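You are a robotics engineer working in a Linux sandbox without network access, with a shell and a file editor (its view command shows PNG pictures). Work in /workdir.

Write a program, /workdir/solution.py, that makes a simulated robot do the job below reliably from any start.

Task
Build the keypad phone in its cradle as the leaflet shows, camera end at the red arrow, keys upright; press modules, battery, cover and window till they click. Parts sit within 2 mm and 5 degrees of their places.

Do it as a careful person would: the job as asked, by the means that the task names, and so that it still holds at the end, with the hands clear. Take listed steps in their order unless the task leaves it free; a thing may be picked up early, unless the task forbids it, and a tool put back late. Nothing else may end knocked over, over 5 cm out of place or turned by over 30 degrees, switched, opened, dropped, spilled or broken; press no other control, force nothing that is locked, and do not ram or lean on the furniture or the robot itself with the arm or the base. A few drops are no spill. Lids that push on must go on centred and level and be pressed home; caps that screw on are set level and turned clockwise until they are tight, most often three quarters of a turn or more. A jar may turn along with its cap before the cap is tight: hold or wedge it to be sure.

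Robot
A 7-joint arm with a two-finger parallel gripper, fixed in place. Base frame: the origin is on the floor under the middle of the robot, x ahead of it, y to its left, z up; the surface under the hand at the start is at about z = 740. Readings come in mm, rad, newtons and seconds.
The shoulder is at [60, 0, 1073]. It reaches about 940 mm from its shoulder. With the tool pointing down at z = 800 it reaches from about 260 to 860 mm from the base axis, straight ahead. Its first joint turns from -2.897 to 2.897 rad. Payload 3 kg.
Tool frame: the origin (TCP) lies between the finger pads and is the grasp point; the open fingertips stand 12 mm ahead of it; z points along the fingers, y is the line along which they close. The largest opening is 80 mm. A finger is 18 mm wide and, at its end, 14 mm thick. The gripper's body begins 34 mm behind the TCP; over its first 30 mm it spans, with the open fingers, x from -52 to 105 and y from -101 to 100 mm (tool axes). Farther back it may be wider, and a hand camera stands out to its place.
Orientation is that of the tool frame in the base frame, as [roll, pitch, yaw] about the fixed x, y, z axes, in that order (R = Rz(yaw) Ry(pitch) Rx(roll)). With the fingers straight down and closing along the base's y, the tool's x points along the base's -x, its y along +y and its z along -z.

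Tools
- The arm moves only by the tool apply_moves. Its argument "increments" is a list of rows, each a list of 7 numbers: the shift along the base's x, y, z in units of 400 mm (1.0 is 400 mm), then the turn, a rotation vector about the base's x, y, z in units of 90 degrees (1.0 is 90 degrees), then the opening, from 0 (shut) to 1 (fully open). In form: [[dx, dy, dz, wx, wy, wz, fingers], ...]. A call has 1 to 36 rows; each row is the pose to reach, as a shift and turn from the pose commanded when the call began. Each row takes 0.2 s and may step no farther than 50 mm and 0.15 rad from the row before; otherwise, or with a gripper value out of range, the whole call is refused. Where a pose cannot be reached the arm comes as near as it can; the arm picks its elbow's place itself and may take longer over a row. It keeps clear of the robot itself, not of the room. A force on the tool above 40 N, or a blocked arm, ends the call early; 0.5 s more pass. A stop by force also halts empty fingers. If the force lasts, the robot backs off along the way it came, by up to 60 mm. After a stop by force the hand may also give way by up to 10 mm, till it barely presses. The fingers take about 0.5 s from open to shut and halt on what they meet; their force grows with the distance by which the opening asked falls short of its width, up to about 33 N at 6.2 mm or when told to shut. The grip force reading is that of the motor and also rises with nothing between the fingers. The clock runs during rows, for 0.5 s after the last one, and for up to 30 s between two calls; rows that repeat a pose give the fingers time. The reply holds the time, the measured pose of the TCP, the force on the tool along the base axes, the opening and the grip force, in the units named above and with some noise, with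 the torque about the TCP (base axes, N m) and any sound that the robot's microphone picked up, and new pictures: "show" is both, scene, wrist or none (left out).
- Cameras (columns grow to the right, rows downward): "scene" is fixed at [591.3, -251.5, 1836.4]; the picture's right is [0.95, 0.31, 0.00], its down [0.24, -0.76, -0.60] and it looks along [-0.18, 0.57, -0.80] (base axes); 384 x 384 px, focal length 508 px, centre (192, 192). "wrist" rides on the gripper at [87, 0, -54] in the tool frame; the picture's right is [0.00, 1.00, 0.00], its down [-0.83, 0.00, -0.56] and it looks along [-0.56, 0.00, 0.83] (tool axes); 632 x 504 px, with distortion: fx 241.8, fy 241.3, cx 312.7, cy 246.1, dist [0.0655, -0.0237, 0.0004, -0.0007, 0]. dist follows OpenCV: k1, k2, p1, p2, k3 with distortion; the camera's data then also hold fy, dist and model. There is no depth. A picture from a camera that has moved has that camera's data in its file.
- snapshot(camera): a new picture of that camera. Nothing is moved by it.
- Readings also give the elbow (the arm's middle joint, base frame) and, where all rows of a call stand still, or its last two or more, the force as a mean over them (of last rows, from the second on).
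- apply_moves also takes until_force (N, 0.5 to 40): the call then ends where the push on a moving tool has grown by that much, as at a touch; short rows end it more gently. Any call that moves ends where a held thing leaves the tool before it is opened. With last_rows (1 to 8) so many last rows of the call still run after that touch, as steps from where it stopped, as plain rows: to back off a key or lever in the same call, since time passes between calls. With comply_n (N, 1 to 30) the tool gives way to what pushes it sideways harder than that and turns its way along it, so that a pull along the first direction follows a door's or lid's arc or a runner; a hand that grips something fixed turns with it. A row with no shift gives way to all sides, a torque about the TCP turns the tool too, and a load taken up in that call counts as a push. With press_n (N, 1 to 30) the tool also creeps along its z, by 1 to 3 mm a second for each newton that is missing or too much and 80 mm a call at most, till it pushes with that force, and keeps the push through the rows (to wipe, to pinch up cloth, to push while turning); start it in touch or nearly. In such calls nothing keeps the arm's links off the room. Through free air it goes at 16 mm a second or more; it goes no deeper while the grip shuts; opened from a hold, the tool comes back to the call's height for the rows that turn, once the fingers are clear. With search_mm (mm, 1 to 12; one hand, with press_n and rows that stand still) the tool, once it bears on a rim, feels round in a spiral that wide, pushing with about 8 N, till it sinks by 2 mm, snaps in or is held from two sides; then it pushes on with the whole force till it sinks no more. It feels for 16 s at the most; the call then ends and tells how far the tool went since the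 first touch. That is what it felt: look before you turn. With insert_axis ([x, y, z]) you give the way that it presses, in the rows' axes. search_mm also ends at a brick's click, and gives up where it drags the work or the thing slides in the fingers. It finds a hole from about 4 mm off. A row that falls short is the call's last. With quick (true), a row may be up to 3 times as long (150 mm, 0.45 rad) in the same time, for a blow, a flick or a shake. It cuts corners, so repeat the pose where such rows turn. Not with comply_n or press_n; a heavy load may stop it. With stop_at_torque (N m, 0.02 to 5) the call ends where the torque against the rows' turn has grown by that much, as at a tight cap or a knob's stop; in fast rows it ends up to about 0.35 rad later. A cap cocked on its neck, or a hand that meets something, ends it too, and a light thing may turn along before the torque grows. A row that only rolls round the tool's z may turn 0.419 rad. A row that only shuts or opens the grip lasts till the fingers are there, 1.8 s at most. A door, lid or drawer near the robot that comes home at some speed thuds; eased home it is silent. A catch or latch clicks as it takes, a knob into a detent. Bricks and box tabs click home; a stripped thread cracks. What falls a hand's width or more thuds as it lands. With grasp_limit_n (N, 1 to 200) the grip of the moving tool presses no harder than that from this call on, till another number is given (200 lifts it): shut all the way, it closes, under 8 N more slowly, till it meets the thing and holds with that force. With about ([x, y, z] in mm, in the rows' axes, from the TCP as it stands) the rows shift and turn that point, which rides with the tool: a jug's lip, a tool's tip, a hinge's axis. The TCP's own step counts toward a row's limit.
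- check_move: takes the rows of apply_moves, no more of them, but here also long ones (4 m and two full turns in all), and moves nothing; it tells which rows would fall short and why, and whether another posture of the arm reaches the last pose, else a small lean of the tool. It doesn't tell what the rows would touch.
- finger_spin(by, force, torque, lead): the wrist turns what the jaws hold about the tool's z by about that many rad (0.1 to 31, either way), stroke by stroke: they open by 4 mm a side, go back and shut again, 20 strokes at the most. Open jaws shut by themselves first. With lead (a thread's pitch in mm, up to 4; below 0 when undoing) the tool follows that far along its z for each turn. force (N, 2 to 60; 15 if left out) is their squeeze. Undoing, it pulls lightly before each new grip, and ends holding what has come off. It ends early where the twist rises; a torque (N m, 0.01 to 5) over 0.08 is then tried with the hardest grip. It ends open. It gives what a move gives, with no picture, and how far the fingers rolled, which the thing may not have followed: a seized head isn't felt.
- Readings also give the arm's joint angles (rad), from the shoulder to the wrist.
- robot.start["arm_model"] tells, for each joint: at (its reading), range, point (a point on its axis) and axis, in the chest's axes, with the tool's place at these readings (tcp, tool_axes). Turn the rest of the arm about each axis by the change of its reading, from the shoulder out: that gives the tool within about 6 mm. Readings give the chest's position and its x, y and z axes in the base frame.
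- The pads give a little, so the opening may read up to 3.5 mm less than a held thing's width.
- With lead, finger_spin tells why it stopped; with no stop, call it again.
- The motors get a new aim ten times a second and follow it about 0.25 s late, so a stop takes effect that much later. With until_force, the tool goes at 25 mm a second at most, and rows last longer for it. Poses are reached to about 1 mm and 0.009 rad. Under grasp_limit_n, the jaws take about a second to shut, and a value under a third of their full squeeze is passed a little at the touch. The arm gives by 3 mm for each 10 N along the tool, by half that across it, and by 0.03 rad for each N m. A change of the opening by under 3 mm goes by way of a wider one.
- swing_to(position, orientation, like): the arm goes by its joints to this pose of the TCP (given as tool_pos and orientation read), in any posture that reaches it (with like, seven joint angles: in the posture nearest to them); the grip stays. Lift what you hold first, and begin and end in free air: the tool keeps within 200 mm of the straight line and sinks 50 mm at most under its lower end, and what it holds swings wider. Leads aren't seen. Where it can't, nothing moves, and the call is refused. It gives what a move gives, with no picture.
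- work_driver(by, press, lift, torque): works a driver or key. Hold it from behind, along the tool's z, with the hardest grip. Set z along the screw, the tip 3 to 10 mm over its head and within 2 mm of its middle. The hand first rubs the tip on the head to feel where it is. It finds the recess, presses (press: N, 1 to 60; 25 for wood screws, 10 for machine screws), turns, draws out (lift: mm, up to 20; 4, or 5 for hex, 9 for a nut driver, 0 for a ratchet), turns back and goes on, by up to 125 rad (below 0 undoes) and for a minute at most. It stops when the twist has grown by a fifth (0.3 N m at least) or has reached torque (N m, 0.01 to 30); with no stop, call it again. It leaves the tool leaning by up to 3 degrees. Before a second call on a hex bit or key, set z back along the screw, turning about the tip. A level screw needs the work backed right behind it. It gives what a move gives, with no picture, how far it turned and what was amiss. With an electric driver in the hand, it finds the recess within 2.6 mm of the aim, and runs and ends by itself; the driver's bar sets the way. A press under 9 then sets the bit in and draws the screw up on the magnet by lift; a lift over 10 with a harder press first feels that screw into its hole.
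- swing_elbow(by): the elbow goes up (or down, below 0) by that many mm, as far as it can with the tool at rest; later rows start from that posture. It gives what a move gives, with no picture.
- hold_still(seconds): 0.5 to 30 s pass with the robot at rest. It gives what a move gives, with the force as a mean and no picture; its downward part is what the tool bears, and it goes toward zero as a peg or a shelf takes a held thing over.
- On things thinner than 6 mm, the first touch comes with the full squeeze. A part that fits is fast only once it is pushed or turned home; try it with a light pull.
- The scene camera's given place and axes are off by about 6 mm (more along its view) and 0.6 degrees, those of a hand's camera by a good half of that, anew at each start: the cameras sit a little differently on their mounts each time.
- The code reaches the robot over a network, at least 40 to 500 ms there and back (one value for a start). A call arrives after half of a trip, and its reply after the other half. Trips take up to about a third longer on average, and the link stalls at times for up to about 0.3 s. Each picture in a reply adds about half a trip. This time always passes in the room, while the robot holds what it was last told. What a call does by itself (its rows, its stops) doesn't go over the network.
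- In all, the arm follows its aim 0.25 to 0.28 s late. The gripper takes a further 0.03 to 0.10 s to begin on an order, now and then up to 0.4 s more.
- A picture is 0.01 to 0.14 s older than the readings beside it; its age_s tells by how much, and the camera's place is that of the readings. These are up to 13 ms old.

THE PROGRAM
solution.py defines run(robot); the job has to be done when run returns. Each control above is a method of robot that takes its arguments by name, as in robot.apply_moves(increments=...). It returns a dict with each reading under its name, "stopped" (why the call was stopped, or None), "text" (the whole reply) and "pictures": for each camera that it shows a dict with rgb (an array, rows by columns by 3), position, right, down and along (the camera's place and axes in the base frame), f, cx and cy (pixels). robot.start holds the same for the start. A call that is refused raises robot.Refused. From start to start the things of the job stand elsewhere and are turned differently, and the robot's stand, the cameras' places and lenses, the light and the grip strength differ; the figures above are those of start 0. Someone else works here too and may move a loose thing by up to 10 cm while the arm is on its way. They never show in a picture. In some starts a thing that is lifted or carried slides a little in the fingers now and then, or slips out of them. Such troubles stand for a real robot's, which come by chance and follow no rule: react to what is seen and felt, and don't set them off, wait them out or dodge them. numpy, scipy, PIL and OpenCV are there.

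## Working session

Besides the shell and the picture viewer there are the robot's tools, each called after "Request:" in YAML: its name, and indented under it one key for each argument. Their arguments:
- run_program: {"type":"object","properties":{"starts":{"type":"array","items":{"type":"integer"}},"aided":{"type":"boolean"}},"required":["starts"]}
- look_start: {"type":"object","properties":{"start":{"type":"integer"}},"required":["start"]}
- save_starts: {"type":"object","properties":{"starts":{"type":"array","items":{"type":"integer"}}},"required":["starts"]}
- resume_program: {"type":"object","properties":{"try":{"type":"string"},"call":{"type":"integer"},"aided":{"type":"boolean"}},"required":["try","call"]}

Start 0 reads:
time_s: 0.0
tool_pos: [331.6, 450.9, 1049.2]
orientation: [-3.141, 0.0, -3.142]
contact_force: [-0.1, -0.3, 0.6]
moment: [0.0, -0.03, -0.03]
finger_gap: 80.1
gripper_force: 0.1
joint angles: [0.993, -0.04, 0.035, 2.175, 0.002, 1.005, 1.028]
elbow: [93.3, 58.9, 1392.8]
chest position: [0.0, -0.1, 1073.2]
chest axes: [[1.0, 0.0, 0.0], [0.0, 1.0, 0.0], [0.0, 0.0, 1.0]]
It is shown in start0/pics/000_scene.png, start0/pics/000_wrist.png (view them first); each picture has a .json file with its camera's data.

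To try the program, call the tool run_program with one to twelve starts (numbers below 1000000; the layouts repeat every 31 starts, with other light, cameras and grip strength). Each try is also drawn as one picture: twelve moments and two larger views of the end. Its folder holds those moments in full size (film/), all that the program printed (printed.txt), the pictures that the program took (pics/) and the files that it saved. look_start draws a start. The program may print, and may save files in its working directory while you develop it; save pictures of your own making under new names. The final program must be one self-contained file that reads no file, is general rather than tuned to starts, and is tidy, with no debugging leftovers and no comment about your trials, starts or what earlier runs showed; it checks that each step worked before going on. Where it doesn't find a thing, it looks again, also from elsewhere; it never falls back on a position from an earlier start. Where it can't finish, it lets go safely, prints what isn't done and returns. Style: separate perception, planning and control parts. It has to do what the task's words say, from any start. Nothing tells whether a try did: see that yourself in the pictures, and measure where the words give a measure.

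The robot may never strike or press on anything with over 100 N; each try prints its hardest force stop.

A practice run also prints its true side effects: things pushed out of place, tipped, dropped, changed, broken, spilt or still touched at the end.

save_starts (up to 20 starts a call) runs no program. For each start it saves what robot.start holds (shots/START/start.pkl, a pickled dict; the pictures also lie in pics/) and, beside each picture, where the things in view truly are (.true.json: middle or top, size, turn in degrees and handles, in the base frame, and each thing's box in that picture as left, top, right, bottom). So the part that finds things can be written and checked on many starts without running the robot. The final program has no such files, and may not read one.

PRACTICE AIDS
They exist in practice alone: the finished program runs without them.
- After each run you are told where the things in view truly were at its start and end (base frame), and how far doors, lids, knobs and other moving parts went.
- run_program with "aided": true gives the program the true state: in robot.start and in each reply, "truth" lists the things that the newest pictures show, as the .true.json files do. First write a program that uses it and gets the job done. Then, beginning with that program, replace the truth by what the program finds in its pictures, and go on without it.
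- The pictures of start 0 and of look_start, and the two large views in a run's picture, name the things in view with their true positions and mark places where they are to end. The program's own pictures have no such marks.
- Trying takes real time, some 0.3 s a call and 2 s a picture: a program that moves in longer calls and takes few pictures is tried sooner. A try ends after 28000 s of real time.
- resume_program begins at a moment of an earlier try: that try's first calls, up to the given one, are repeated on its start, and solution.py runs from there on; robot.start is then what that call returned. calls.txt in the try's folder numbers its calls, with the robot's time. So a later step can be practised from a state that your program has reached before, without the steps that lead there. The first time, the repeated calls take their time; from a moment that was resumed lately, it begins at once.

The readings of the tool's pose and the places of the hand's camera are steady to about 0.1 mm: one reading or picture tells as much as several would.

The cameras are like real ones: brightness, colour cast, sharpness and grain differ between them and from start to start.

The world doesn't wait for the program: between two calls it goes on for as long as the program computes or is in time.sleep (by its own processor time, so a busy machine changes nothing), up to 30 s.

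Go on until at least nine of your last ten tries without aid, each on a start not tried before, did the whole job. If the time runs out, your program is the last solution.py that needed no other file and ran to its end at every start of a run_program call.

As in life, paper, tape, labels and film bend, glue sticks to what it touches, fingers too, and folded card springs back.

```bash
cd /workdir && ls -laR . | head -50 && cat start0/pics/*.json; nproc; free -g; python3 -c "import cv2, numpy, scipy; print(cv2.__version__, numpy.__version__, scipy.__version__)"; pip list 2>/dev/null
```

```text
.:
total 16
drwxr-xr-x  4 agent agent 4096 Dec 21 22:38 .
drwxr-xr-x 22 root  root  4096 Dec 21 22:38 ..
drwxr-xr-x  2 agent agent 4096 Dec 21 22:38 pics
drwxr-xr-x  3 agent agent 4096 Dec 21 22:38 start0

./pics:
total 8
drwxr-xr-x 2 agent agent 4096 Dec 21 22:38 .
drwxr-xr-x 4 agent agent 4096 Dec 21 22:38 ..

./start0:
total 12
drwxr-xr-x 3 agent agent 4096 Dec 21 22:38 .
drwxr-xr-x 4 agent agent 4096 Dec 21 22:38 ..
drwxr-xr-x 2 agent agent 4096 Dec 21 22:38 pics

./start0/pics:
total 672
drwxr-xr-x 2 agent agent   4096 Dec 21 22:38 .
drwxr-xr-x 3 agent agent   4096 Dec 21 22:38 ..
-rw-r--r-- 1 agent agent    192 Jan  1  1970 000_scene.json
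-rw-r--r-- 1 agent agent 243193 Jan  1  1970 000_scene.png
-rw-r--r-- 1 agent agent    273 Jan  1  1970 000_wrist.json
-rw-r--r-- 1 agent agent 423703 Jan  1  1970 000_wrist.png
{"position": [591.3, -251.5, 1836.4], "right": [0.952, 0.3061, 0.0], "down": [0.2442, -0.7595, -0.603], "along": [-0.1846, 0.574, -0.7978], "f": 508.4, "cx": 192.0, "cy": 192.0, "age_s": 0.12}{"position": [244.9, 451.8, 1102.4], "right": [-0.0017, 1.0, -0.0002], "down": [0.8275, 0.0016, 0.5615], "along": [0.5615, 0.0007, -0.8275], "f": 241.8, "cx": 312.7, "cy": 246.1, "fy": 241.3, "dist": [0.0655, -0.0237, 0.0004, -0.0007, 0], "model": "radial", "age_s": 0.045}2
               total        used        free      shared  buff/cache   available
Mem:               3           0           3           0           0           3
Swap:              0           0           0
4.12.0 2.3.5 1.16.1
```

View /workdir/start0/pics/000_scene.png

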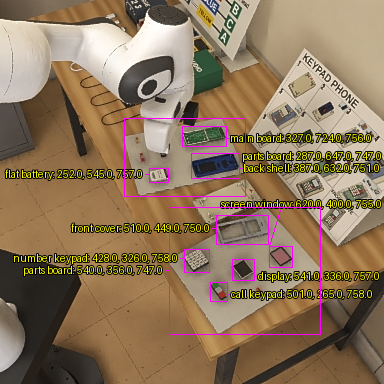

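View /workdir/start0/pics/000_wrist.png

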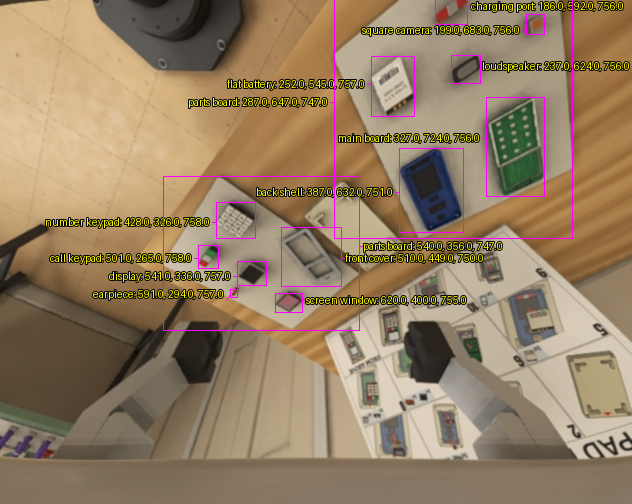

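Request:
save_starts:
  starts: [0,1,2,3,4,5,6,7,8,9,10,11,12,13,14,15]

```text
shots/0: start.pkl, pics/000_scene.true.json, pics/000_wrist.true.json
shots/1: start.pkl, pics/000_scene.true.json, pics/000_wrist.true.json
shots/2: start.pkl, pics/000_scene.true.json, pics/000_wrist.true.json
shots/3: start.pkl, pics/000_scene.true.json, pics/000_wrist.true.json
shots/4: start.pkl, pics/000_scene.true.json, pics/000_wrist.true.json
shots/5: start.pkl, pics/000_scene.true.json, pics/000_wrist.true.json
shots/6: start.pkl, pics/000_scene.true.json, pics/000_wrist.true.json
shots/7: start.pkl, pics/000_scene.true.json, pics/000_wrist.true.json
shots/8: start.pkl, pics/000_scene.true.json, pics/000_wrist.true.json
shots/9: start.pkl, pics/000_scene.true.json, pics/000_wrist.true.json
shots/10: start.pkl, pics/000_scene.true.json, pics/000_wrist.true.json
shots/11: start.pkl, pics/000_scene.true.json, pics/000_wrist.true.json
shots/12: start.pkl, pics/000_scene.true.json, pics/000_wrist.true.json
shots/13: start.pkl, pics/000_scene.true.json, pics/000_wrist.true.json
shots/14: start.pkl, pics/000_scene.true.json, pics/000_wrist.true.json
shots/15: start.pkl, pics/000_scene.true.json, pics/000_wrist.true.json
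```

Request:
look_start:
  start: 1

```text
time_s: 0.0
tool_pos: [-20.4, 434.8, 1000.6]
orientation: [-3.141, 0.0, 3.142]
contact_force: [0.0, 0.1, -0.2]
moment: [0.03, 0.01, 0.0]
finger_gap: 80.0
gripper_force: 0.1
joint angles: [0.965, -0.309, 0.782, 2.505, 0.281, 0.878, 1.539]
elbow: [-12.7, -1.7, 1389.6]
chest position: [0.1, -0.1, 1073.0]
chest axes: [[1.0, 0.0, 0.0], [0.0, 1.0, 0.0], [0.0, 0.0, 1.0]]
pictures: runs/002_start1/pics/000_scene.png, runs/002_start1/pics/000_wrist.png
```

```bash
cd /workdir && ls -R shots/0 runs; cat shots/0/pics/000_scene.true.json; echo; cat shots/0/pics/000_wrist.true.json; echo; python3 -c "
import pickle
d=pickle.load(open('shots/0/start.pkl','rb'))
for k,v in d.items():
    if k=='pictures':
        for c,p in v.items():
            print(c,{kk:(vv if kk!='rgb' else vv.shape) for kk,vv in p.items()})
    else: print(k,repr(v))
"
```

```text
runs:
002_start1

runs/002_start1:
pics

runs/002_start1/pics:
000_scene.json
000_scene.png
000_wrist.json
000_wrist.png

shots/0:
pics
start.pkl

shots/0/pics:
000_scene.json
000_scene.png
000_scene.true.json
000_wrist.json
000_wrist.png
000_wrist.true.json
{"time_s": 0.0, "things": [{"name": "back shell", "centre": [387.0, 632.0, 751.0], "size": [56.0, 124.0, 13.0], "yaw": -57.0, "tilt": 0, "foot_top_z": [745.0, 758.0], "box": [191, 153, 239, 178]}, {"name": "main board", "centre": [327.0, 724.0, 756.0], "size": [51.0, 119.0, 4.0], "yaw": -57.0, "tilt": 0, "foot_top_z": [754.0, 758.0], "box": [182, 126, 226, 146]}, {"name": "number keypad", "centre": [428.0, 326.0, 758.0], "size": [46.0, 45.0, 9.0], "yaw": -40.0, "tilt": 0, "foot_top_z": [754.0, 763.0], "box": [184, 249, 209, 272]}, {"name": "call keypad", "centre": [501.0, 265.0, 758.0], "size": [46.0, 16.0, 9.0], "yaw": -40.0, "tilt":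 0, "foot_top_z": [754.0, 763.0], "box": [210, 282, 227, 301]}, {"name": "charging port", "centre": [186.0, 592.0, 756.0], "size": [28.0, 9.0, 5.0], "yaw": -57.0, "tilt": 0, "foot_top_z": [754.0, 759.0]}, {"name": "flat battery", "centre": [252.0, 545.0, 757.0], "size": [34.0, 46.0, 5.0], "yaw": -57.0, "tilt": 0, "foot_top_z": [754.0, 759.0], "box": [149, 168, 168, 182]}, {"name": "loudspeaker", "centre": [237.0, 624.0, 756.0], "size": [26.0, 15.0, 5.0], "yaw": -57.0, "tilt": 0, "foot_top_z": [754.0, 759.0]}, {"name": "square camera", "centre": [199.0, 683.0, 756.0], "size": [12.0, 12.0, 5.0], "yaw": -57.0, "tilt": 0, "foot_top_z": [754.0, 759.0]}, {"name": "display", "centre": [541.0, 336.0, 757.0], "size": [42.0, 36.0, 6.0], "yaw": -40.0, "tilt": 0, "foot_top_z": [754.0, 760.0], "box": [232, 259, 254, 280]}, {"name": "earpiece", "centre": [591.0, 294.0, 757.0], "size": [16.0, 6.0, 5.0], "yaw": -40.0, "tilt": 0, "foot_top_z": [754.0, 759.0]}, {"name": "front cover", "centre": [510.0, 449.0, 750.0], "size": [56.0, 124.0, 10.0], "yaw": -58.0, "tilt": 0, "foot_top_z": [745.0, 755.0], "box": [216, 215, 268, 244]}, {"name": "screen window", "centre": [620.0, 400.0, 755.0], "size": [44.0, 38.0, 2.0], "yaw": -40.0, "tilt": 0, "foot_top_z": [754.0, 756.0], "box": [269, 246, 292, 267]}, {"name": "parts board", "centre": [287.0, 647.0, 747.0], "size": [220.0, 300.0, 14.0], "yaw": -57.0, "tilt": 0, "foot_top_z": [740.0, 754.0], "box": [124, 118, 245, 196]}, {"name": "parts board", "centre": [540.0, 356.0, 747.0], "size": [220.0, 300.0, 14.0], "yaw": -40.0, "tilt": 0, "foot_top_z": [740.0, 754.0], "box": [169, 207, 320, 334]}]}
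{"time_s": 0.0, "things": [{"name": "back shell", "centre": [387.0, 632.0, 751.0], "size": [56.0, 124.0, 13.0], "yaw": -57.0, "tilt": 0, "foot_top_z": [745.0, 758.0], "box": [399, 148, 463, 232]}, {"name": "main board", "centre": [327.0, 724.0, 756.0], "size": [51.0, 119.0, 4.0], "yaw": -57.0, "tilt": 0, "foot_top_z": [754.0, 758.0], "box": [486, 97, 544, 196]}, {"name": "number keypad", "centre": [428.0, 326.0, 758.0], "size": [46.0, 45.0, 9.0], "yaw": -40.0, "tilt": 0, "foot_top_z": [754.0, 763.0], "box": [216, 202, 255, 238]}, {"name": "call keypad", "centre": [501.0, 265.0, 758.0], "size": [46.0, 16.0, 9.0], "yaw": -40.0, "tilt": 0, "foot_top_z": [754.0, 763.0], "box": [198, 245, 218, 268]}, {"name": "charging port", "centre": [186.0, 592.0, 756.0], "size": [28.0, 9.0, 5.0], "yaw": -57.0, "tilt": 0, "foot_top_z": [754.0, 759.0], "box": [435, -7, 467, 24]}, {"name": "flat battery", "centre": [252.0, 545.0, 757.0], "size": [34.0, 46.0, 5.0], "yaw": -57.0, "tilt": 0, "foot_top_z": [754.0, 759.0], "box": [371, 56, 414, 116]}, {"name": "loudspeaker", "centre": [237.0, 624.0, 756.0], "size": [26.0, 15.0, 5.0], "yaw": -57.0, "tilt": 0, "foot_top_z": [754.0, 759.0], "box": [451, 55, 480, 83]}, {"name": "square camera", "centre": [199.0, 683.0, 756.0], "size": [12.0, 12.0, 5.0], "yaw": -57.0, "tilt": 0, "foot_top_z": [754.0, 759.0], "box": [526, 14, 544, 34]}, {"name": "display", "centre": [541.0, 336.0, 757.0], "size": [42.0, 36.0, 6.0], "yaw": -40.0, "tilt": 0, "foot_top_z": [754.0, 760.0], "box": [237, 261, 266, 285]}, {"name": "earpiece", "centre": [591.0, 294.0, 757.0], "size": [16.0, 6.0, 5.0], "yaw": -40.0, "tilt": 0, "foot_top_z": [754.0, 759.0], "box": [230, 289, 237, 297]}, {"name": "front cover", "centre": [510.0, 449.0, 750.0], "size": [56.0, 124.0, 10.0], "yaw":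 -58.0, "tilt": 0, "foot_top_z": [745.0, 755.0], "box": [281, 227, 341, 286]}, {"name": "screen window", "centre": [620.0, 400.0, 755.0], "size": [44.0, 38.0, 2.0], "yaw": -40.0, "tilt": 0, "foot_top_z": [754.0, 756.0], "box": [275, 293, 302, 312]}, {"name": "parts board", "centre": [287.0, 647.0, 747.0], "size": [220.0, 300.0, 14.0], "yaw": -57.0, "tilt": 0, "foot_top_z": [740.0, 754.0], "box": [334, -33, 572, 238]}, {"name": "parts board", "centre": [540.0, 356.0, 747.0], "size": [220.0, 300.0, 14.0], "yaw": -40.0, "tilt": 0, "foot_top_z": [740.0, 754.0], "box": [163, 176, 359, 330]}]}
stopped None
text 'time_s: 0.0\ntool_pos: [331.6, 450.9, 1049.2]\norientation: [-3.141, 0.0, -3.142]\ncontact_force: [-0.1, -0.3, 0.6]\nmoment: [0.0, -0.03, -0.03]\nfinger_gap: 80.1\ngripper_force: 0.1\njoint angles: [0.993, -0.04, 0.035, 2.175, 0.002, 1.005, 1.028]\nelbow: [93.3, 58.9, 1392.8]\nchest position: [0.0, -0.1, 1073.2]\nchest axes: [[1.0, 0.0, 0.0], [0.0, 1.0, 0.0], [0.0, 0.0, 1.0]]'
time_s 0.0
tool_pos [331.6, 450.9, 1049.2]
orientation [-3.141, 0.0, -3.142]
contact_force [-0.1, -0.3, 0.6]
moment [0.0, -0.03, -0.03]
finger_gap 80.1
gripper_force 0.1
joint angles [0.993, -0.04, 0.035, 2.175, 0.002, 1.005, 1.028]
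elbow [93.3, 58.9, 1392.8]
chest position [0.0, -0.1, 1073.2]
chest axes [[1.0, 0.0, 0.0], [0.0, 1.0, 0.0], [0.0, 0.0, 1.0]]
scene {'position': array([ 591.3, -251.5, 1836.4]), 'right': array([0.952 , 0.3061, 0.    ]), 'down': array([ 0.2442, -0.7595, -0.603 ]), 'along': array([-0.1846,  0.574 , -0.7978]), 'f': 508.4, 'cx': 192.0, 'cy': 192.0, 'age_s': 0.12, 'rgb': (384, 384, 3)}
wrist {'position': array([ 244.9,  451.8, 1102.4]), 'right': array([-1.7e-03,  1.0e+00, -2.0e-04]), 'down': array([0.8275, 0.0016, 0.5615]), 'along': array([ 5.615e-01,  7.000e-04, -8.275e-01]), 'f': 241.8, 'cx': 312.7, 'cy': 246.1, 'fy': 241.3, 'dist': array([ 0.0655, -0.0237,  0.0004, -0.0007,  0.    ]), 'model': 'radial', 'age_s': 0.045, 'rgb': (504, 632, 3)}
arm_model {'at': [0.99257, -0.03979, 0.0356, 2.1752, 0.0014, 1.00601, 1.0273], 'range': [[-2.86234, 2.86234], [-1.72788, 1.72788], [-2.86234, 2.86234], [0.10472, 3.03687], [-2.86234, 2.86234], [-0.57596, 3.12414], [-3.64774, 2.07694]], 'point': [[60.0, 0.0, 0.0], [60.0, 0.0, 0.0], [53.1, -10.5, 315.8], [95.7, 60.1, 319.0], [286.2, 375.5, 183.2], [286.2, 375.5, 183.2], [331.8, 450.9, 76.3]], 'axis': [[0.0, 0.0, 1.0], [-0.8374, 0.5466, 0.0], [-0.0217, -0.0333, 0.9992], [-0.8563, 0.5165, -0.0014], [0.437, 0.723, -0.5351], [-0.8559, 0.5172, -0.0002], [0.0003, 0.0001, -1.0]], 'slides': [False, False, False, False, False, False, False], 'tcp': [331.8, 450.9, -23.7], 'tool_axes': [[-1.0, 0.0001, -0.0003], [0.0001, 1.0, 0.0001], [0.0003, 0.0001, -1.0]]}
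```

View /workdir/runs/002_start1/pics/000_scene.png

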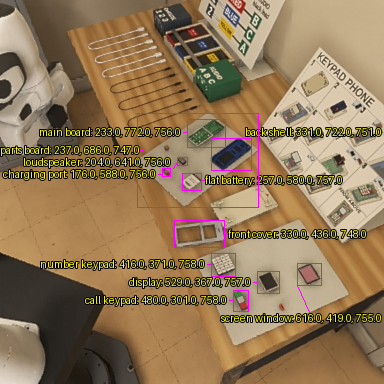

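View /workdir/runs/002_start1/pics/000_wrist.png

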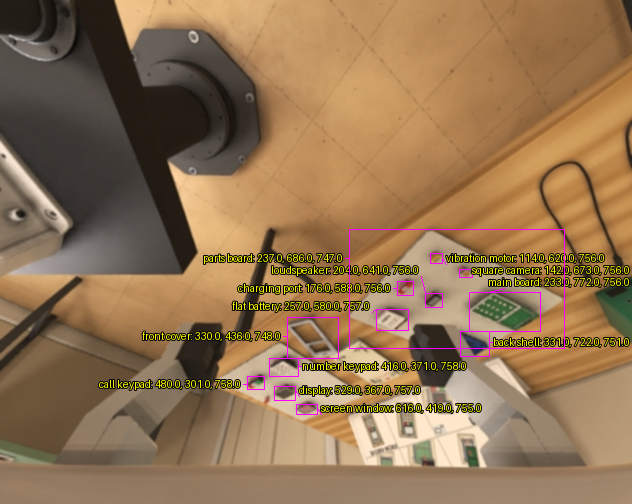

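Request:
save_starts:
  starts: [16,17,18,19,20,21,22,23,24,25,26,27,28,29,30]

```text
shots/16: start.pkl, pics/000_scene.true.json, pics/000_wrist.true.json
shots/17: start.pkl, pics/000_scene.true.json, pics/000_wrist.true.json
shots/18: start.pkl, pics/000_scene.true.json, pics/000_wrist.true.json
shots/19: start.pkl, pics/000_scene.true.json, pics/000_wrist.true.json
shots/20: start.pkl, pics/000_scene.true.json, pics/000_wrist.true.json
shots/21: start.pkl, pics/000_scene.true.json, pics/000_wrist.true.json
shots/22: start.pkl, pics/000_scene.true.json, pics/000_wrist.true.json
shots/23: start.pkl, pics/000_scene.true.json, pics/000_wrist.true.json
shots/24: start.pkl, pics/000_scene.true.json, pics/000_wrist.true.json
shots/25: start.pkl, pics/000_scene.true.json, pics/000_wrist.true.json
shots/26: start.pkl, pics/000_scene.true.json, pics/000_wrist.true.json
shots/27: start.pkl, pics/000_scene.true.json, pics/000_wrist.true.json
shots/28: start.pkl, pics/000_scene.true.json, pics/000_wrist.true.json
shots/29: start.pkl, pics/000_scene.true.json, pics/000_wrist.true.json
shots/30: start.pkl, pics/000_scene.true.json, pics/000_wrist.true.json
```

```bash
cd /workdir && mkdir -p dev view && cat > dev/summ.py <<'E'
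import json,pickle,numpy as np
for s in range(31):
    T={}
    for c in ['scene','wrist']:
        for t in json.load(open(f'shots/{s}/pics/000_{c}.true.json'))['things']:
            T[(t['name'],tuple(t['centre']))]=t
    d=pickle.load(open(f'shots/{s}/start.pkl','rb'))
    print('==',s,d['tool_pos'],d['orientation'],d['pictures']['scene']['position'],d['pictures']['scene']['f'],d['pictures']['wrist']['f'])
    if s<8:
      for k,t in sorted(T.items()):
        print('   ',t['name'],t['centre'],t['size'],t['yaw'],t['tilt'],t['foot_top_z'],{k:v for k,v in t.items() if k not in('name','centre','size','yaw','tilt','foot_top_z','box')})
    else: print('    ',sorted(set(k[0] for k in T)))
E
python3 dev/summ.py
python3 - <<'E'
import cv2,numpy as np
for k in range(2):
    ims=[]
    for s in range(16*k,16*k+16):
        im=cv2.imread(f'/workdir/shots/{min(s,30)}/pics/000_scene.png')
        cv2.putText(im,str(s),(5,20),0,0.7,(0,0,255),2)
        ims.append(im)
    cv2.imwrite(f'/workdir/view/scenes{k}.png',np.vstack([np.hstack(ims[i*4:i*4+4]) for i in range(4)]))
E
```

```text
== 0 [331.6, 450.9, 1049.2] [-3.141, 0.0, -3.142] [ 591.3 -251.5 1836.4] 508.4 241.8
    back shell [387.0, 632.0, 751.0] [56.0, 124.0, 13.0] -57.0 0 [745.0, 758.0] {}
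    call keypad [501.0, 265.0, 758.0] [46.0, 16.0, 9.0] -40.0 0 [754.0, 763.0] {}
    charging port [186.0, 592.0, 756.0] [28.0, 9.0, 5.0] -57.0 0 [754.0, 759.0] {}
    display [541.0, 336.0, 757.0] [42.0, 36.0, 6.0] -40.0 0 [754.0, 760.0] {}
    earpiece [591.0, 294.0, 757.0] [16.0, 6.0, 5.0] -40.0 0 [754.0, 759.0] {}
    flat battery [252.0, 545.0, 757.0] [34.0, 46.0, 5.0] -57.0 0 [754.0, 759.0] {}
    front cover [510.0, 449.0, 750.0] [56.0, 124.0, 10.0] -58.0 0 [745.0, 755.0] {}
    loudspeaker [237.0, 624.0, 756.0] [26.0, 15.0, 5.0] -57.0 0 [754.0, 759.0] {}
    main board [327.0, 724.0, 756.0] [51.0, 119.0, 4.0] -57.0 0 [754.0, 758.0] {}
    number keypad [428.0, 326.0, 758.0] [46.0, 45.0, 9.0] -40.0 0 [754.0, 763.0] {}
    parts board [287.0, 647.0, 747.0] [220.0, 300.0, 14.0] -57.0 0 [740.0, 754.0] {}
    parts board [540.0, 356.0, 747.0] [220.0, 300.0, 14.0] -40.0 0 [740.0, 754.0] {}
    screen window [620.0, 400.0, 755.0] [44.0, 38.0, 2.0] -40.0 0 [754.0, 756.0] {}
    square camera [199.0, 683.0, 756.0] [12.0, 12.0, 5.0] -57.0 0 [754.0, 759.0] {}
== 1 [-20.4, 434.8, 1000.6] [-3.141, 0.0, 3.142] [ 484.6   18.3 1588.8] 368.5 241.8
    back shell [331.0, 722.0, 751.0] [56.0, 124.0, 13.0] -28.0 0 [745.0, 758.0] {}
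    call keypad [480.0, 301.0, 758.0] [46.0, 16.0, 9.0] -47.0 0 [754.0, 763.0] {}
    charging port [176.0, 588.0, 756.0] [28.0, 9.0, 5.0] -28.0 0 [754.0, 759.0] {}
    display [529.0, 367.0, 757.0] [42.0, 36.0, 6.0] -47.0 0 [754.0, 760.0] {}
    flat battery [257.0, 580.0, 757.0] [34.0, 46.0, 5.0] -28.0 0 [754.0, 759.0] {}
    front cover [330.0, 436.0, 748.0] [56.0, 124.0, 10.0] -62.0 6 [740.0, 755.0] {}
    loudspeaker [204.0, 641.0, 756.0] [26.0, 15.0, 5.0] -28.0 0 [754.0, 759.0] {}
    main board [233.0, 772.0, 756.0] [51.0, 119.0, 4.0] -28.0 0 [754.0, 758.0] {}
    number keypad [416.0, 371.0, 758.0] [46.0, 45.0, 9.0] -47.0 0 [754.0, 763.0] {}
    parts board [237.0, 686.0, 747.0] [220.0, 300.0, 14.0] -28.0 0 [740.0, 754.0] {}
    screen window [616.0, 419.0, 755.0] [44.0, 38.0, 2.0] -47.0 0 [754.0, 756.0] {}
    square camera [142.0, 673.0, 756.0] [12.0, 12.0, 5.0] -28.0 0 [754.0, 759.0] {}
    vibration motor [114.0, 620.0, 756.0] [15.0, 8.0, 5.0] -28.0 0 [754.0, 759.0] {}
== 2 [391.2, 124.8, 1046.3] [-3.142, 0.0, 3.141] [ 707.1 -338.5 1728.7] 527.5 241.8
    back shell [354.0, 720.0, 751.0] [56.0, 124.0, 13.0] -65.0 0 [745.0, 758.0] {}
    call keypad [469.0, 383.0, 758.0] [46.0, 16.0, 9.0] -42.0 0 [754.0, 763.0] {}
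    display [512.0, 452.0, 757.0] [42.0, 36.0, 6.0] -42.0 0 [754.0, 760.0] {}
    earpiece [560.0, 408.0, 757.0] [16.0, 6.0, 5.0] -42.0 0 [754.0, 759.0] {}
    flat battery [221.0, 626.0, 757.0] [34.0, 46.0, 5.0] -50.0 0 [754.0, 759.0] {}
    front cover [693.0, 495.0, 748.0] [56.0, 124.0, 10.0] 140.0 5 [740.0, 756.0] {}
    loudspeaker [196.0, 703.0, 756.0] [26.0, 15.0, 5.0] -50.0 0 [754.0, 759.0] {}
    main board [272.0, 814.0, 756.0] [51.0, 119.0, 4.0] -50.0 0 [754.0, 758.0] {}
    number keypad [399.0, 446.0, 758.0] [46.0, 45.0, 9.0] -42.0 0 [754.0, 763.0] {}
    screen window [594.0, 513.0, 755.0] [44.0, 38.0, 2.0] -42.0 0 [754.0, 756.0] {}
== 3 [455.5, 273.6, 985.5] [-3.142, 0.0, -3.141] [-137.4  592.6 1543.7] 401.7 241.8
    back shell [461.0, 681.0, 751.0] [56.0, 124.0, 13.0] 123.0 0 [745.0, 758.0] {}
    call keypad [512.0, 331.0, 758.0] [46.0, 16.0, 9.0] -58.0 0 [754.0, 763.0] {}
    charging port [256.0, 574.0, 756.0] [28.0, 9.0, 5.0] -38.0 0 [754.0, 759.0] {}
    display [572.0, 387.0, 757.0] [42.0, 36.0, 6.0] -58.0 0 [754.0, 760.0] {}
    earpiece [607.0, 332.0, 757.0] [16.0, 6.0, 5.0] -58.0 0 [754.0, 759.0] {}
    flat battery [334.0, 552.0, 757.0] [34.0, 46.0, 5.0] -38.0 0 [754.0, 759.0] {}
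    front cover [632.0, 503.0, 750.0] [56.0, 124.0, 10.0] 135.0 0 [745.0, 755.0] {}
    loudspeaker [293.0, 621.0, 756.0] [26.0, 15.0, 5.0] -38.0 0 [754.0, 759.0] {}
    main board [345.0, 746.0, 756.0] [51.0, 119.0, 4.0] -38.0 0 [754.0, 758.0] {}
    number keypad [461.0, 412.0, 758.0] [46.0, 45.0, 9.0] -58.0 0 [754.0, 763.0] {}
    parts board [577.0, 406.0, 747.0] [220.0, 300.0, 14.0] -58.0 0 [740.0, 754.0] {}
    screen window [667.0, 424.0, 755.0] [44.0, 38.0, 2.0] -58.0 0 [754.0, 756.0] {}
    square camera [237.0, 664.0, 756.0] [12.0, 12.0, 5.0] -38.0 0 [754.0, 759.0] {}
    vibration motor [201.0, 617.0, 756.0] [15.0, 8.0, 5.0] -38.0 0 [754.0, 759.0] {}
== 4 [380.7, 300.8, 993.0] [-3.142, 0.0, 3.141] [-588.6  608.5 1680.1] 489.9 241.8
    back shell [257.0, 806.0, 750.0] [56.0, 124.0, 13.0] -34.0 6 [740.0, 760.0] {}
    call keypad [476.0, 280.0, 758.0] [46.0, 16.0, 9.0] -50.0 0 [754.0, 763.0] {}
    charging port [212.0, 573.0, 756.0] [28.0, 9.0, 5.0] -41.0 0 [754.0, 759.0] {}
    display [528.0, 343.0, 757.0] [42.0, 36.0, 6.0] -50.0 0 [754.0, 760.0] {}
    earpiece [569.0, 293.0, 757.0] [16.0, 6.0, 5.0] -50.0 0 [754.0, 759.0] {}
    flat battery [288.0, 547.0, 757.0] [34.0, 46.0, 5.0] -41.0 0 [754.0, 759.0] {}
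    front cover [540.0, 504.0, 749.0] [56.0, 124.0, 10.0] 134.0 5 [740.0, 758.0] {}
    loudspeaker [251.0, 618.0, 756.0] [26.0, 15.0, 5.0] -41.0 0 [754.0, 759.0] {}
    main board [309.0, 740.0, 756.0] [51.0, 119.0, 4.0] -41.0 0 [754.0, 758.0] {}
    number keypad [415.0, 353.0, 758.0] [46.0, 45.0, 9.0] -50.0 0 [754.0, 763.0] {}
    parts board [293.0, 655.0, 747.0] [220.0, 300.0, 14.0] -41.0 0 [740.0, 754.0] {}
    parts board [531.0, 362.0, 747.0] [220.0, 300.0, 14.0] -50.0 0 [740.0, 754.0] {}
    screen window [617.0, 391.0, 755.0] [44.0, 38.0, 2.0] -50.0 0 [754.0, 756.0] {}
== 5 [389.8, 156.0, 1062.7] [-3.142, 0.0, -3.141] [ 670.9 -168.  1458.5] 459.7 241.8
    back shell [415.0, 703.0, 751.0] [56.0, 124.0, 13.0] -44.0 0 [745.0, 758.0] {}
    call keypad [542.0, 305.0, 758.0] [46.0, 16.0, 9.0] -36.0 0 [754.0, 763.0] {}
    charging port [229.0, 618.0, 756.0] [28.0, 9.0, 5.0] -44.0 0 [754.0, 759.0] {}
    display [577.0, 378.0, 757.0] [42.0, 36.0, 6.0] -36.0 0 [754.0, 760.0] {}
    earpiece [630.0, 340.0, 757.0] [16.0, 6.0, 5.0] -36.0 0 [754.0, 759.0] {}
    flat battery [304.0, 588.0, 757.0] [34.0, 46.0, 5.0] -44.0 0 [754.0, 759.0] {}
    front cover [740.0, 397.0, 748.0] [56.0, 124.0, 10.0] -40.0 5 [740.0, 755.0] {}
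    loudspeaker [271.0, 662.0, 756.0] [26.0, 15.0, 5.0] -44.0 0 [754.0, 759.0] {}
    main board [336.0, 779.0, 756.0] [51.0, 119.0, 4.0] -44.0 0 [754.0, 758.0] {}
    number keypad [466.0, 360.0, 758.0] [46.0, 45.0, 9.0] -36.0 0 [754.0, 763.0] {}
    parts board [576.0, 398.0, 747.0] [220.0, 300.0, 14.0] -36.0 0 [740.0, 754.0] {}
    screen window [652.0, 447.0, 755.0] [44.0, 38.0, 2.0] -36.0 0 [754.0, 756.0] {}
== 6 [401.5, 85.7, 1077.7] [3.141, 0.0, -3.142] [ 700.  -216.4 1411.7] 436.0 241.8
    back shell [466.0, 625.0, 751.0] [56.0, 124.0, 13.0] -50.0 0 [745.0, 758.0] {}
    call keypad [606.0, 268.0, 758.0] [46.0, 16.0, 9.0] -45.0 0 [754.0, 763.0] {}
    charging port [272.0, 559.0, 756.0] [28.0, 9.0, 5.0] -50.0 0 [754.0, 759.0] {}
    display [652.0, 336.0, 757.0] [42.0, 36.0, 6.0] -45.0 0 [754.0, 760.0] {}
    earpiece [698.0, 290.0, 757.0] [16.0, 6.0, 5.0] -45.0 0 [754.0, 759.0] {}
    flat battery [344.0, 522.0, 757.0] [34.0, 46.0, 5.0] -50.0 0 [754.0, 759.0] {}
    front cover [639.0, 440.0, 750.0] [56.0, 124.0, 10.0] -59.0 0 [745.0, 755.0] {}
    loudspeaker [318.0, 598.0, 756.0] [26.0, 15.0, 5.0] -50.0 0 [754.0, 759.0] {}
    main board [394.0, 709.0, 756.0] [51.0, 119.0, 4.0] -50.0 0 [754.0, 758.0] {}
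    number keypad [539.0, 335.0, 758.0] [46.0, 45.0, 9.0] -45.0 0 [754.0, 763.0] {}
    screen window [737.0, 393.0, 755.0] [44.0, 38.0, 2.0] -45.0 0 [754.0, 756.0] {}
== 7 [449.8, 129.0, 1048.9] [3.142, 0.0, 3.141] [-454.6  646.2 1721.5] 527.5 241.8
    back shell [415.0, 623.0, 751.0] [56.0, 124.0, 13.0] 123.0 0 [745.0, 758.0] {}
    call keypad [560.0, 247.0, 758.0] [46.0, 16.0, 9.0] -44.0 0 [754.0, 763.0] {}
    charging port [214.0, 524.0, 756.0] [28.0, 9.0, 5.0] -49.0 0 [754.0, 759.0] {}
    display [605.0, 316.0, 757.0] [42.0, 36.0, 6.0] -44.0 0 [754.0, 760.0] {}
    earpiece [652.0, 271.0, 757.0] [16.0, 6.0, 5.0] -44.0 0 [754.0, 759.0] {}
    flat battery [286.0, 486.0, 757.0] [34.0, 46.0, 5.0] -49.0 0 [754.0, 759.0] {}
    front cover [609.0, 436.0, 750.0] [56.0, 124.0, 10.0] -44.0 0 [745.0, 755.0] {}
    loudspeaker [260.0, 563.0, 756.0] [26.0, 15.0, 5.0] -49.0 0 [754.0, 759.0] {}
    main board [335.0, 674.0, 756.0] [51.0, 119.0, 4.0] -49.0 0 [754.0, 758.0] {}
    number keypad [492.0, 313.0, 758.0] [46.0, 45.0, 9.0] -44.0 0 [754.0, 763.0] {}
    parts board [606.0, 336.0, 747.0] [220.0, 300.0, 14.0] -44.0 0 [740.0, 754.0] {}
    screen window [688.0, 374.0, 755.0] [44.0, 38.0, 2.0] -44.0 0 [754.0, 756.0] {}
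    square camera [214.0, 616.0, 756.0] [12.0, 12.0, 5.0] -49.0 0 [754.0, 759.0] {}
    vibration motor [169.0, 577.0, 756.0] [15.0, 8.0, 5.0] -49.0 0 [754.0, 759.0] {}
== 8 [80.8, 446.7, 995.6] [-3.141, 0.0, 3.142] [ 702.9 -111.3 1386.7] 428.2 241.8
     ['back shell', 'black audio lead', 'call keypad', 'charging port', 'display', 'earpiece', 'flat battery', 'front cover', 'loudspeaker', 'main board', 'number keypad', 'parts board', 'screen window', 'square camera', 'vibration motor']
== 9 [54.6, 475.8, 979.5] [3.142, 0.0, 3.142] [ 327.1 -412.5 1670.1] 527.5 241.8
     ['back shell', 'black audio lead', 'call keypad', 'charging port', 'display', 'flat battery', 'front cover', 'loudspeaker', 'main board', 'number keypad', 'parts board', 'screen window', 'square camera', 'vibration motor']
== 10 [360.5, 428.2, 1068.9] [3.141, 0.0, 3.141] [-327.9  460.6 1442.2] 427.1 241.8
     ['back shell', 'call keypad', 'charging port', 'display', 'earpiece', 'flat battery', 'front cover', 'leaflet', 'loudspeaker', 'main board', 'number keypad', 'parts board', 'screen window', 'square camera', 'vibration motor']
== 11 [131.4, 361.7, 1087.9] [3.142, 0.0, -3.141] [-571.9  730.1 1520.1] 527.5 241.8
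     ['back shell', 'call keypad', 'charging port', 'display', 'flat battery', 'front cover', 'loudspeaker', 'main board', 'number keypad', 'screen window', 'square camera', 'vibration motor']
== 12 [405.5, 348.2, 1009.8] [-3.142, 0.0, 3.141] [-189.5  678.6 1494.5] 402.1 241.8
     ['back shell', 'call keypad', 'charging port', 'display', 'earpiece', 'flat battery', 'front cover', 'loudspeaker', 'main board', 'number keypad', 'parts board', 'screen window', 'square camera', 'vibration motor']
== 13 [100.6, 498.3, 1010.5] [3.141, 0.0, 3.141] [ 635.4 -235.2 1455.4] 389.3 241.8
     ['back shell', 'black audio lead', 'call keypad', 'charging port', 'display', 'earpiece', 'flat battery', 'front cover', 'loudspeaker', 'main board', 'number keypad', 'parts board', 'screen window', 'square camera', 'vibration motor']
== 14 [194.8, 375.6, 1006.0] [-3.141, 0.0, -3.14] [-172.4  751.5 1397.5] 416.6 241.8
     ['back shell', 'call keypad', 'charging port', 'display', 'earpiece', 'flat battery', 'front cover', 'loudspeaker', 'main board', 'number keypad', 'parts board', 'screen window', 'square camera', 'vibration motor']
== 15 [386.6, 293.0, 1041.0] [3.142, 0.0, 3.142] [-166.3  708.7 1585. ] 396.0 241.8
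     ['back shell', 'call keypad', 'charging port', 'display', 'earpiece', 'flat battery', 'front cover', 'loudspeaker', 'main board', 'number keypad', 'parts board', 'screen window', 'square camera']
== 16 [46.8, 403.3, 1073.7] [3.141, 0.0, -3.141] [ 405.1 -183.3 1481.7] 358.3 241.8
     ['back shell', 'call keypad', 'charging port', 'display', 'flat battery', 'front cover', 'loudspeaker', 'main board', 'number keypad', 'parts board', 'screen window', 'square camera', 'vibration motor']
== 17 [420.1, 370.2, 999.6] [3.141, 0.0, -3.141] [-474.5  620.8 1343.4] 410.2 241.8
     ['back shell', 'call keypad', 'charging port', 'display', 'earpiece', 'flat battery', 'front cover', 'leaflet', 'loudspeaker', 'main board', 'number keypad', 'parts board', 'screen window', 'square camera', 'vibration motor']
== 18 [555.3, -4.0, 1071.1] [-3.141, 0.0, -3.14] [ 888.9 -254.4 1359. ] 418.1 241.8
     ['back shell', 'call keypad', 'display', 'earpiece', 'flat battery', 'front cover', 'loudspeaker', 'main board', 'number keypad', 'screen window']
== 19 [439.2, 289.6, 1008.7] [-3.141, 0.0, -3.14] [-433.2  745.3 1749.9] 527.5 241.8
     ['back shell', 'call keypad', 'charging port', 'display', 'earpiece', 'flat battery', 'front cover', 'loudspeaker', 'main board', 'number keypad', 'parts board', 'screen window', 'square camera', 'vibration motor']
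== 20 [354.9, 433.0, 1084.6] [-3.142, 0.0, 3.142] [-276.   627.7 1334.6] 429.7 241.8
     ['back shell', 'call keypad', 'charging port', 'display', 'earpiece', 'flat battery', 'front cover', 'leaflet', 'loudspeaker', 'main board', 'number keypad', 'parts board', 'screen window', 'square camera', 'vibration motor']
== 21 [428.6, 343.3, 983.4] [-3.141, 0.0, -3.14] [-420.1  726.1 1774.8] 527.5 241.8
     ['back shell', 'call keypad', 'charging port', 'display', 'earpiece', 'flat battery', 'front cover', 'loudspeaker', 'main board', 'number keypad', 'parts board', 'screen window', 'square camera']
== 22 [332.2, 416.0, 1053.5] [3.141, 0.0, 3.142] [ 657.9  -89.5 1569.7] 399.0 241.8
     ['back shell', 'call keypad', 'charging port', 'display', 'earpiece', 'flat battery', 'front cover', 'loudspeaker', 'main board', 'number keypad', 'parts board', 'screen window', 'square camera', 'vibration motor']
== 23 [-50.6, 482.6, 1061.3] [-3.142, 0.0, 3.142] [ 574.1   32.  1544. ] 383.6 241.8
     ['back shell', 'call keypad', 'charging port', 'display', 'flat battery', 'front cover', 'loudspeaker', 'main board', 'number keypad', 'parts board', 'screen window', 'square camera', 'vibration motor']
== 24 [368.9, 314.9, 1058.7] [-3.141, 0.0, -3.141] [ 634.7 -524.3 1613.8] 527.5 241.8
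     ['back shell', 'call keypad', 'charging port', 'display', 'earpiece', 'flat battery', 'front cover', 'loudspeaker', 'main board', 'number keypad', 'parts board', 'screen window', 'square camera']
== 25 [515.4, 218.4, 981.2] [-3.142, 0.0, -3.141] [-162.1  802.9 1511.4] 394.6 241.8
     ['back shell', 'call keypad', 'charging port', 'display', 'earpiece', 'flat battery', 'front cover', 'loudspeaker', 'main board', 'number keypad', 'parts board', 'screen window', 'square camera']
== 26 [359.4, 325.9, 1067.4] [3.142, 0.0, 3.142] [ 860.8 -134.8 1435.3] 351.6 241.8
     ['back shell', 'call keypad', 'charging port', 'display', 'earpiece', 'flat battery', 'front cover', 'loudspeaker', 'main board', 'number keypad', 'parts board', 'screen window', 'square camera', 'vibration motor']
== 27 [425.9, 232.7, 993.5] [3.142, 0.0, -3.141] [-242.8  652.4 1428.6] 392.1 241.8
     ['back shell', 'call keypad', 'charging port', 'display', 'earpiece', 'flat battery', 'front cover', 'loudspeaker', 'main board', 'number keypad', 'parts board', 'screen window', 'square camera', 'vibration motor']
== 28 [75.1, 430.8, 1001.9] [3.141, 0.0, -3.142] [ 316.9 -218.5 1351. ] 376.2 241.8
     ['back shell', 'black audio lead', 'call keypad', 'charging port', 'display', 'earpiece', 'flat battery', 'front cover', 'loudspeaker', 'main board', 'number keypad', 'parts board', 'screen window', 'square camera', 'vibration motor']
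== 29 [364.3, 425.6, 1039.9] [3.141, 0.0, -3.142] [-292.4  658.5 1498.8] 342.7 241.8
     ['back shell', 'call keypad', 'charging port', 'display', 'earpiece', 'flat battery', 'front cover', 'leaflet', 'loudspeaker', 'main board', 'number keypad', 'parts board', 'screen window']
== 30 [467.8, -234.4, 1070.0] [3.142, 0.0, 3.141] [ 455.8 -615.5 1379.9] 492.7 241.8
     ['back shell', 'call keypad', 'charging port', 'display', 'earpiece', 'flat battery', 'front cover', 'loudspeaker', 'main board', 'number keypad', 'screen window', 'square camera', 'vibration motor']
```

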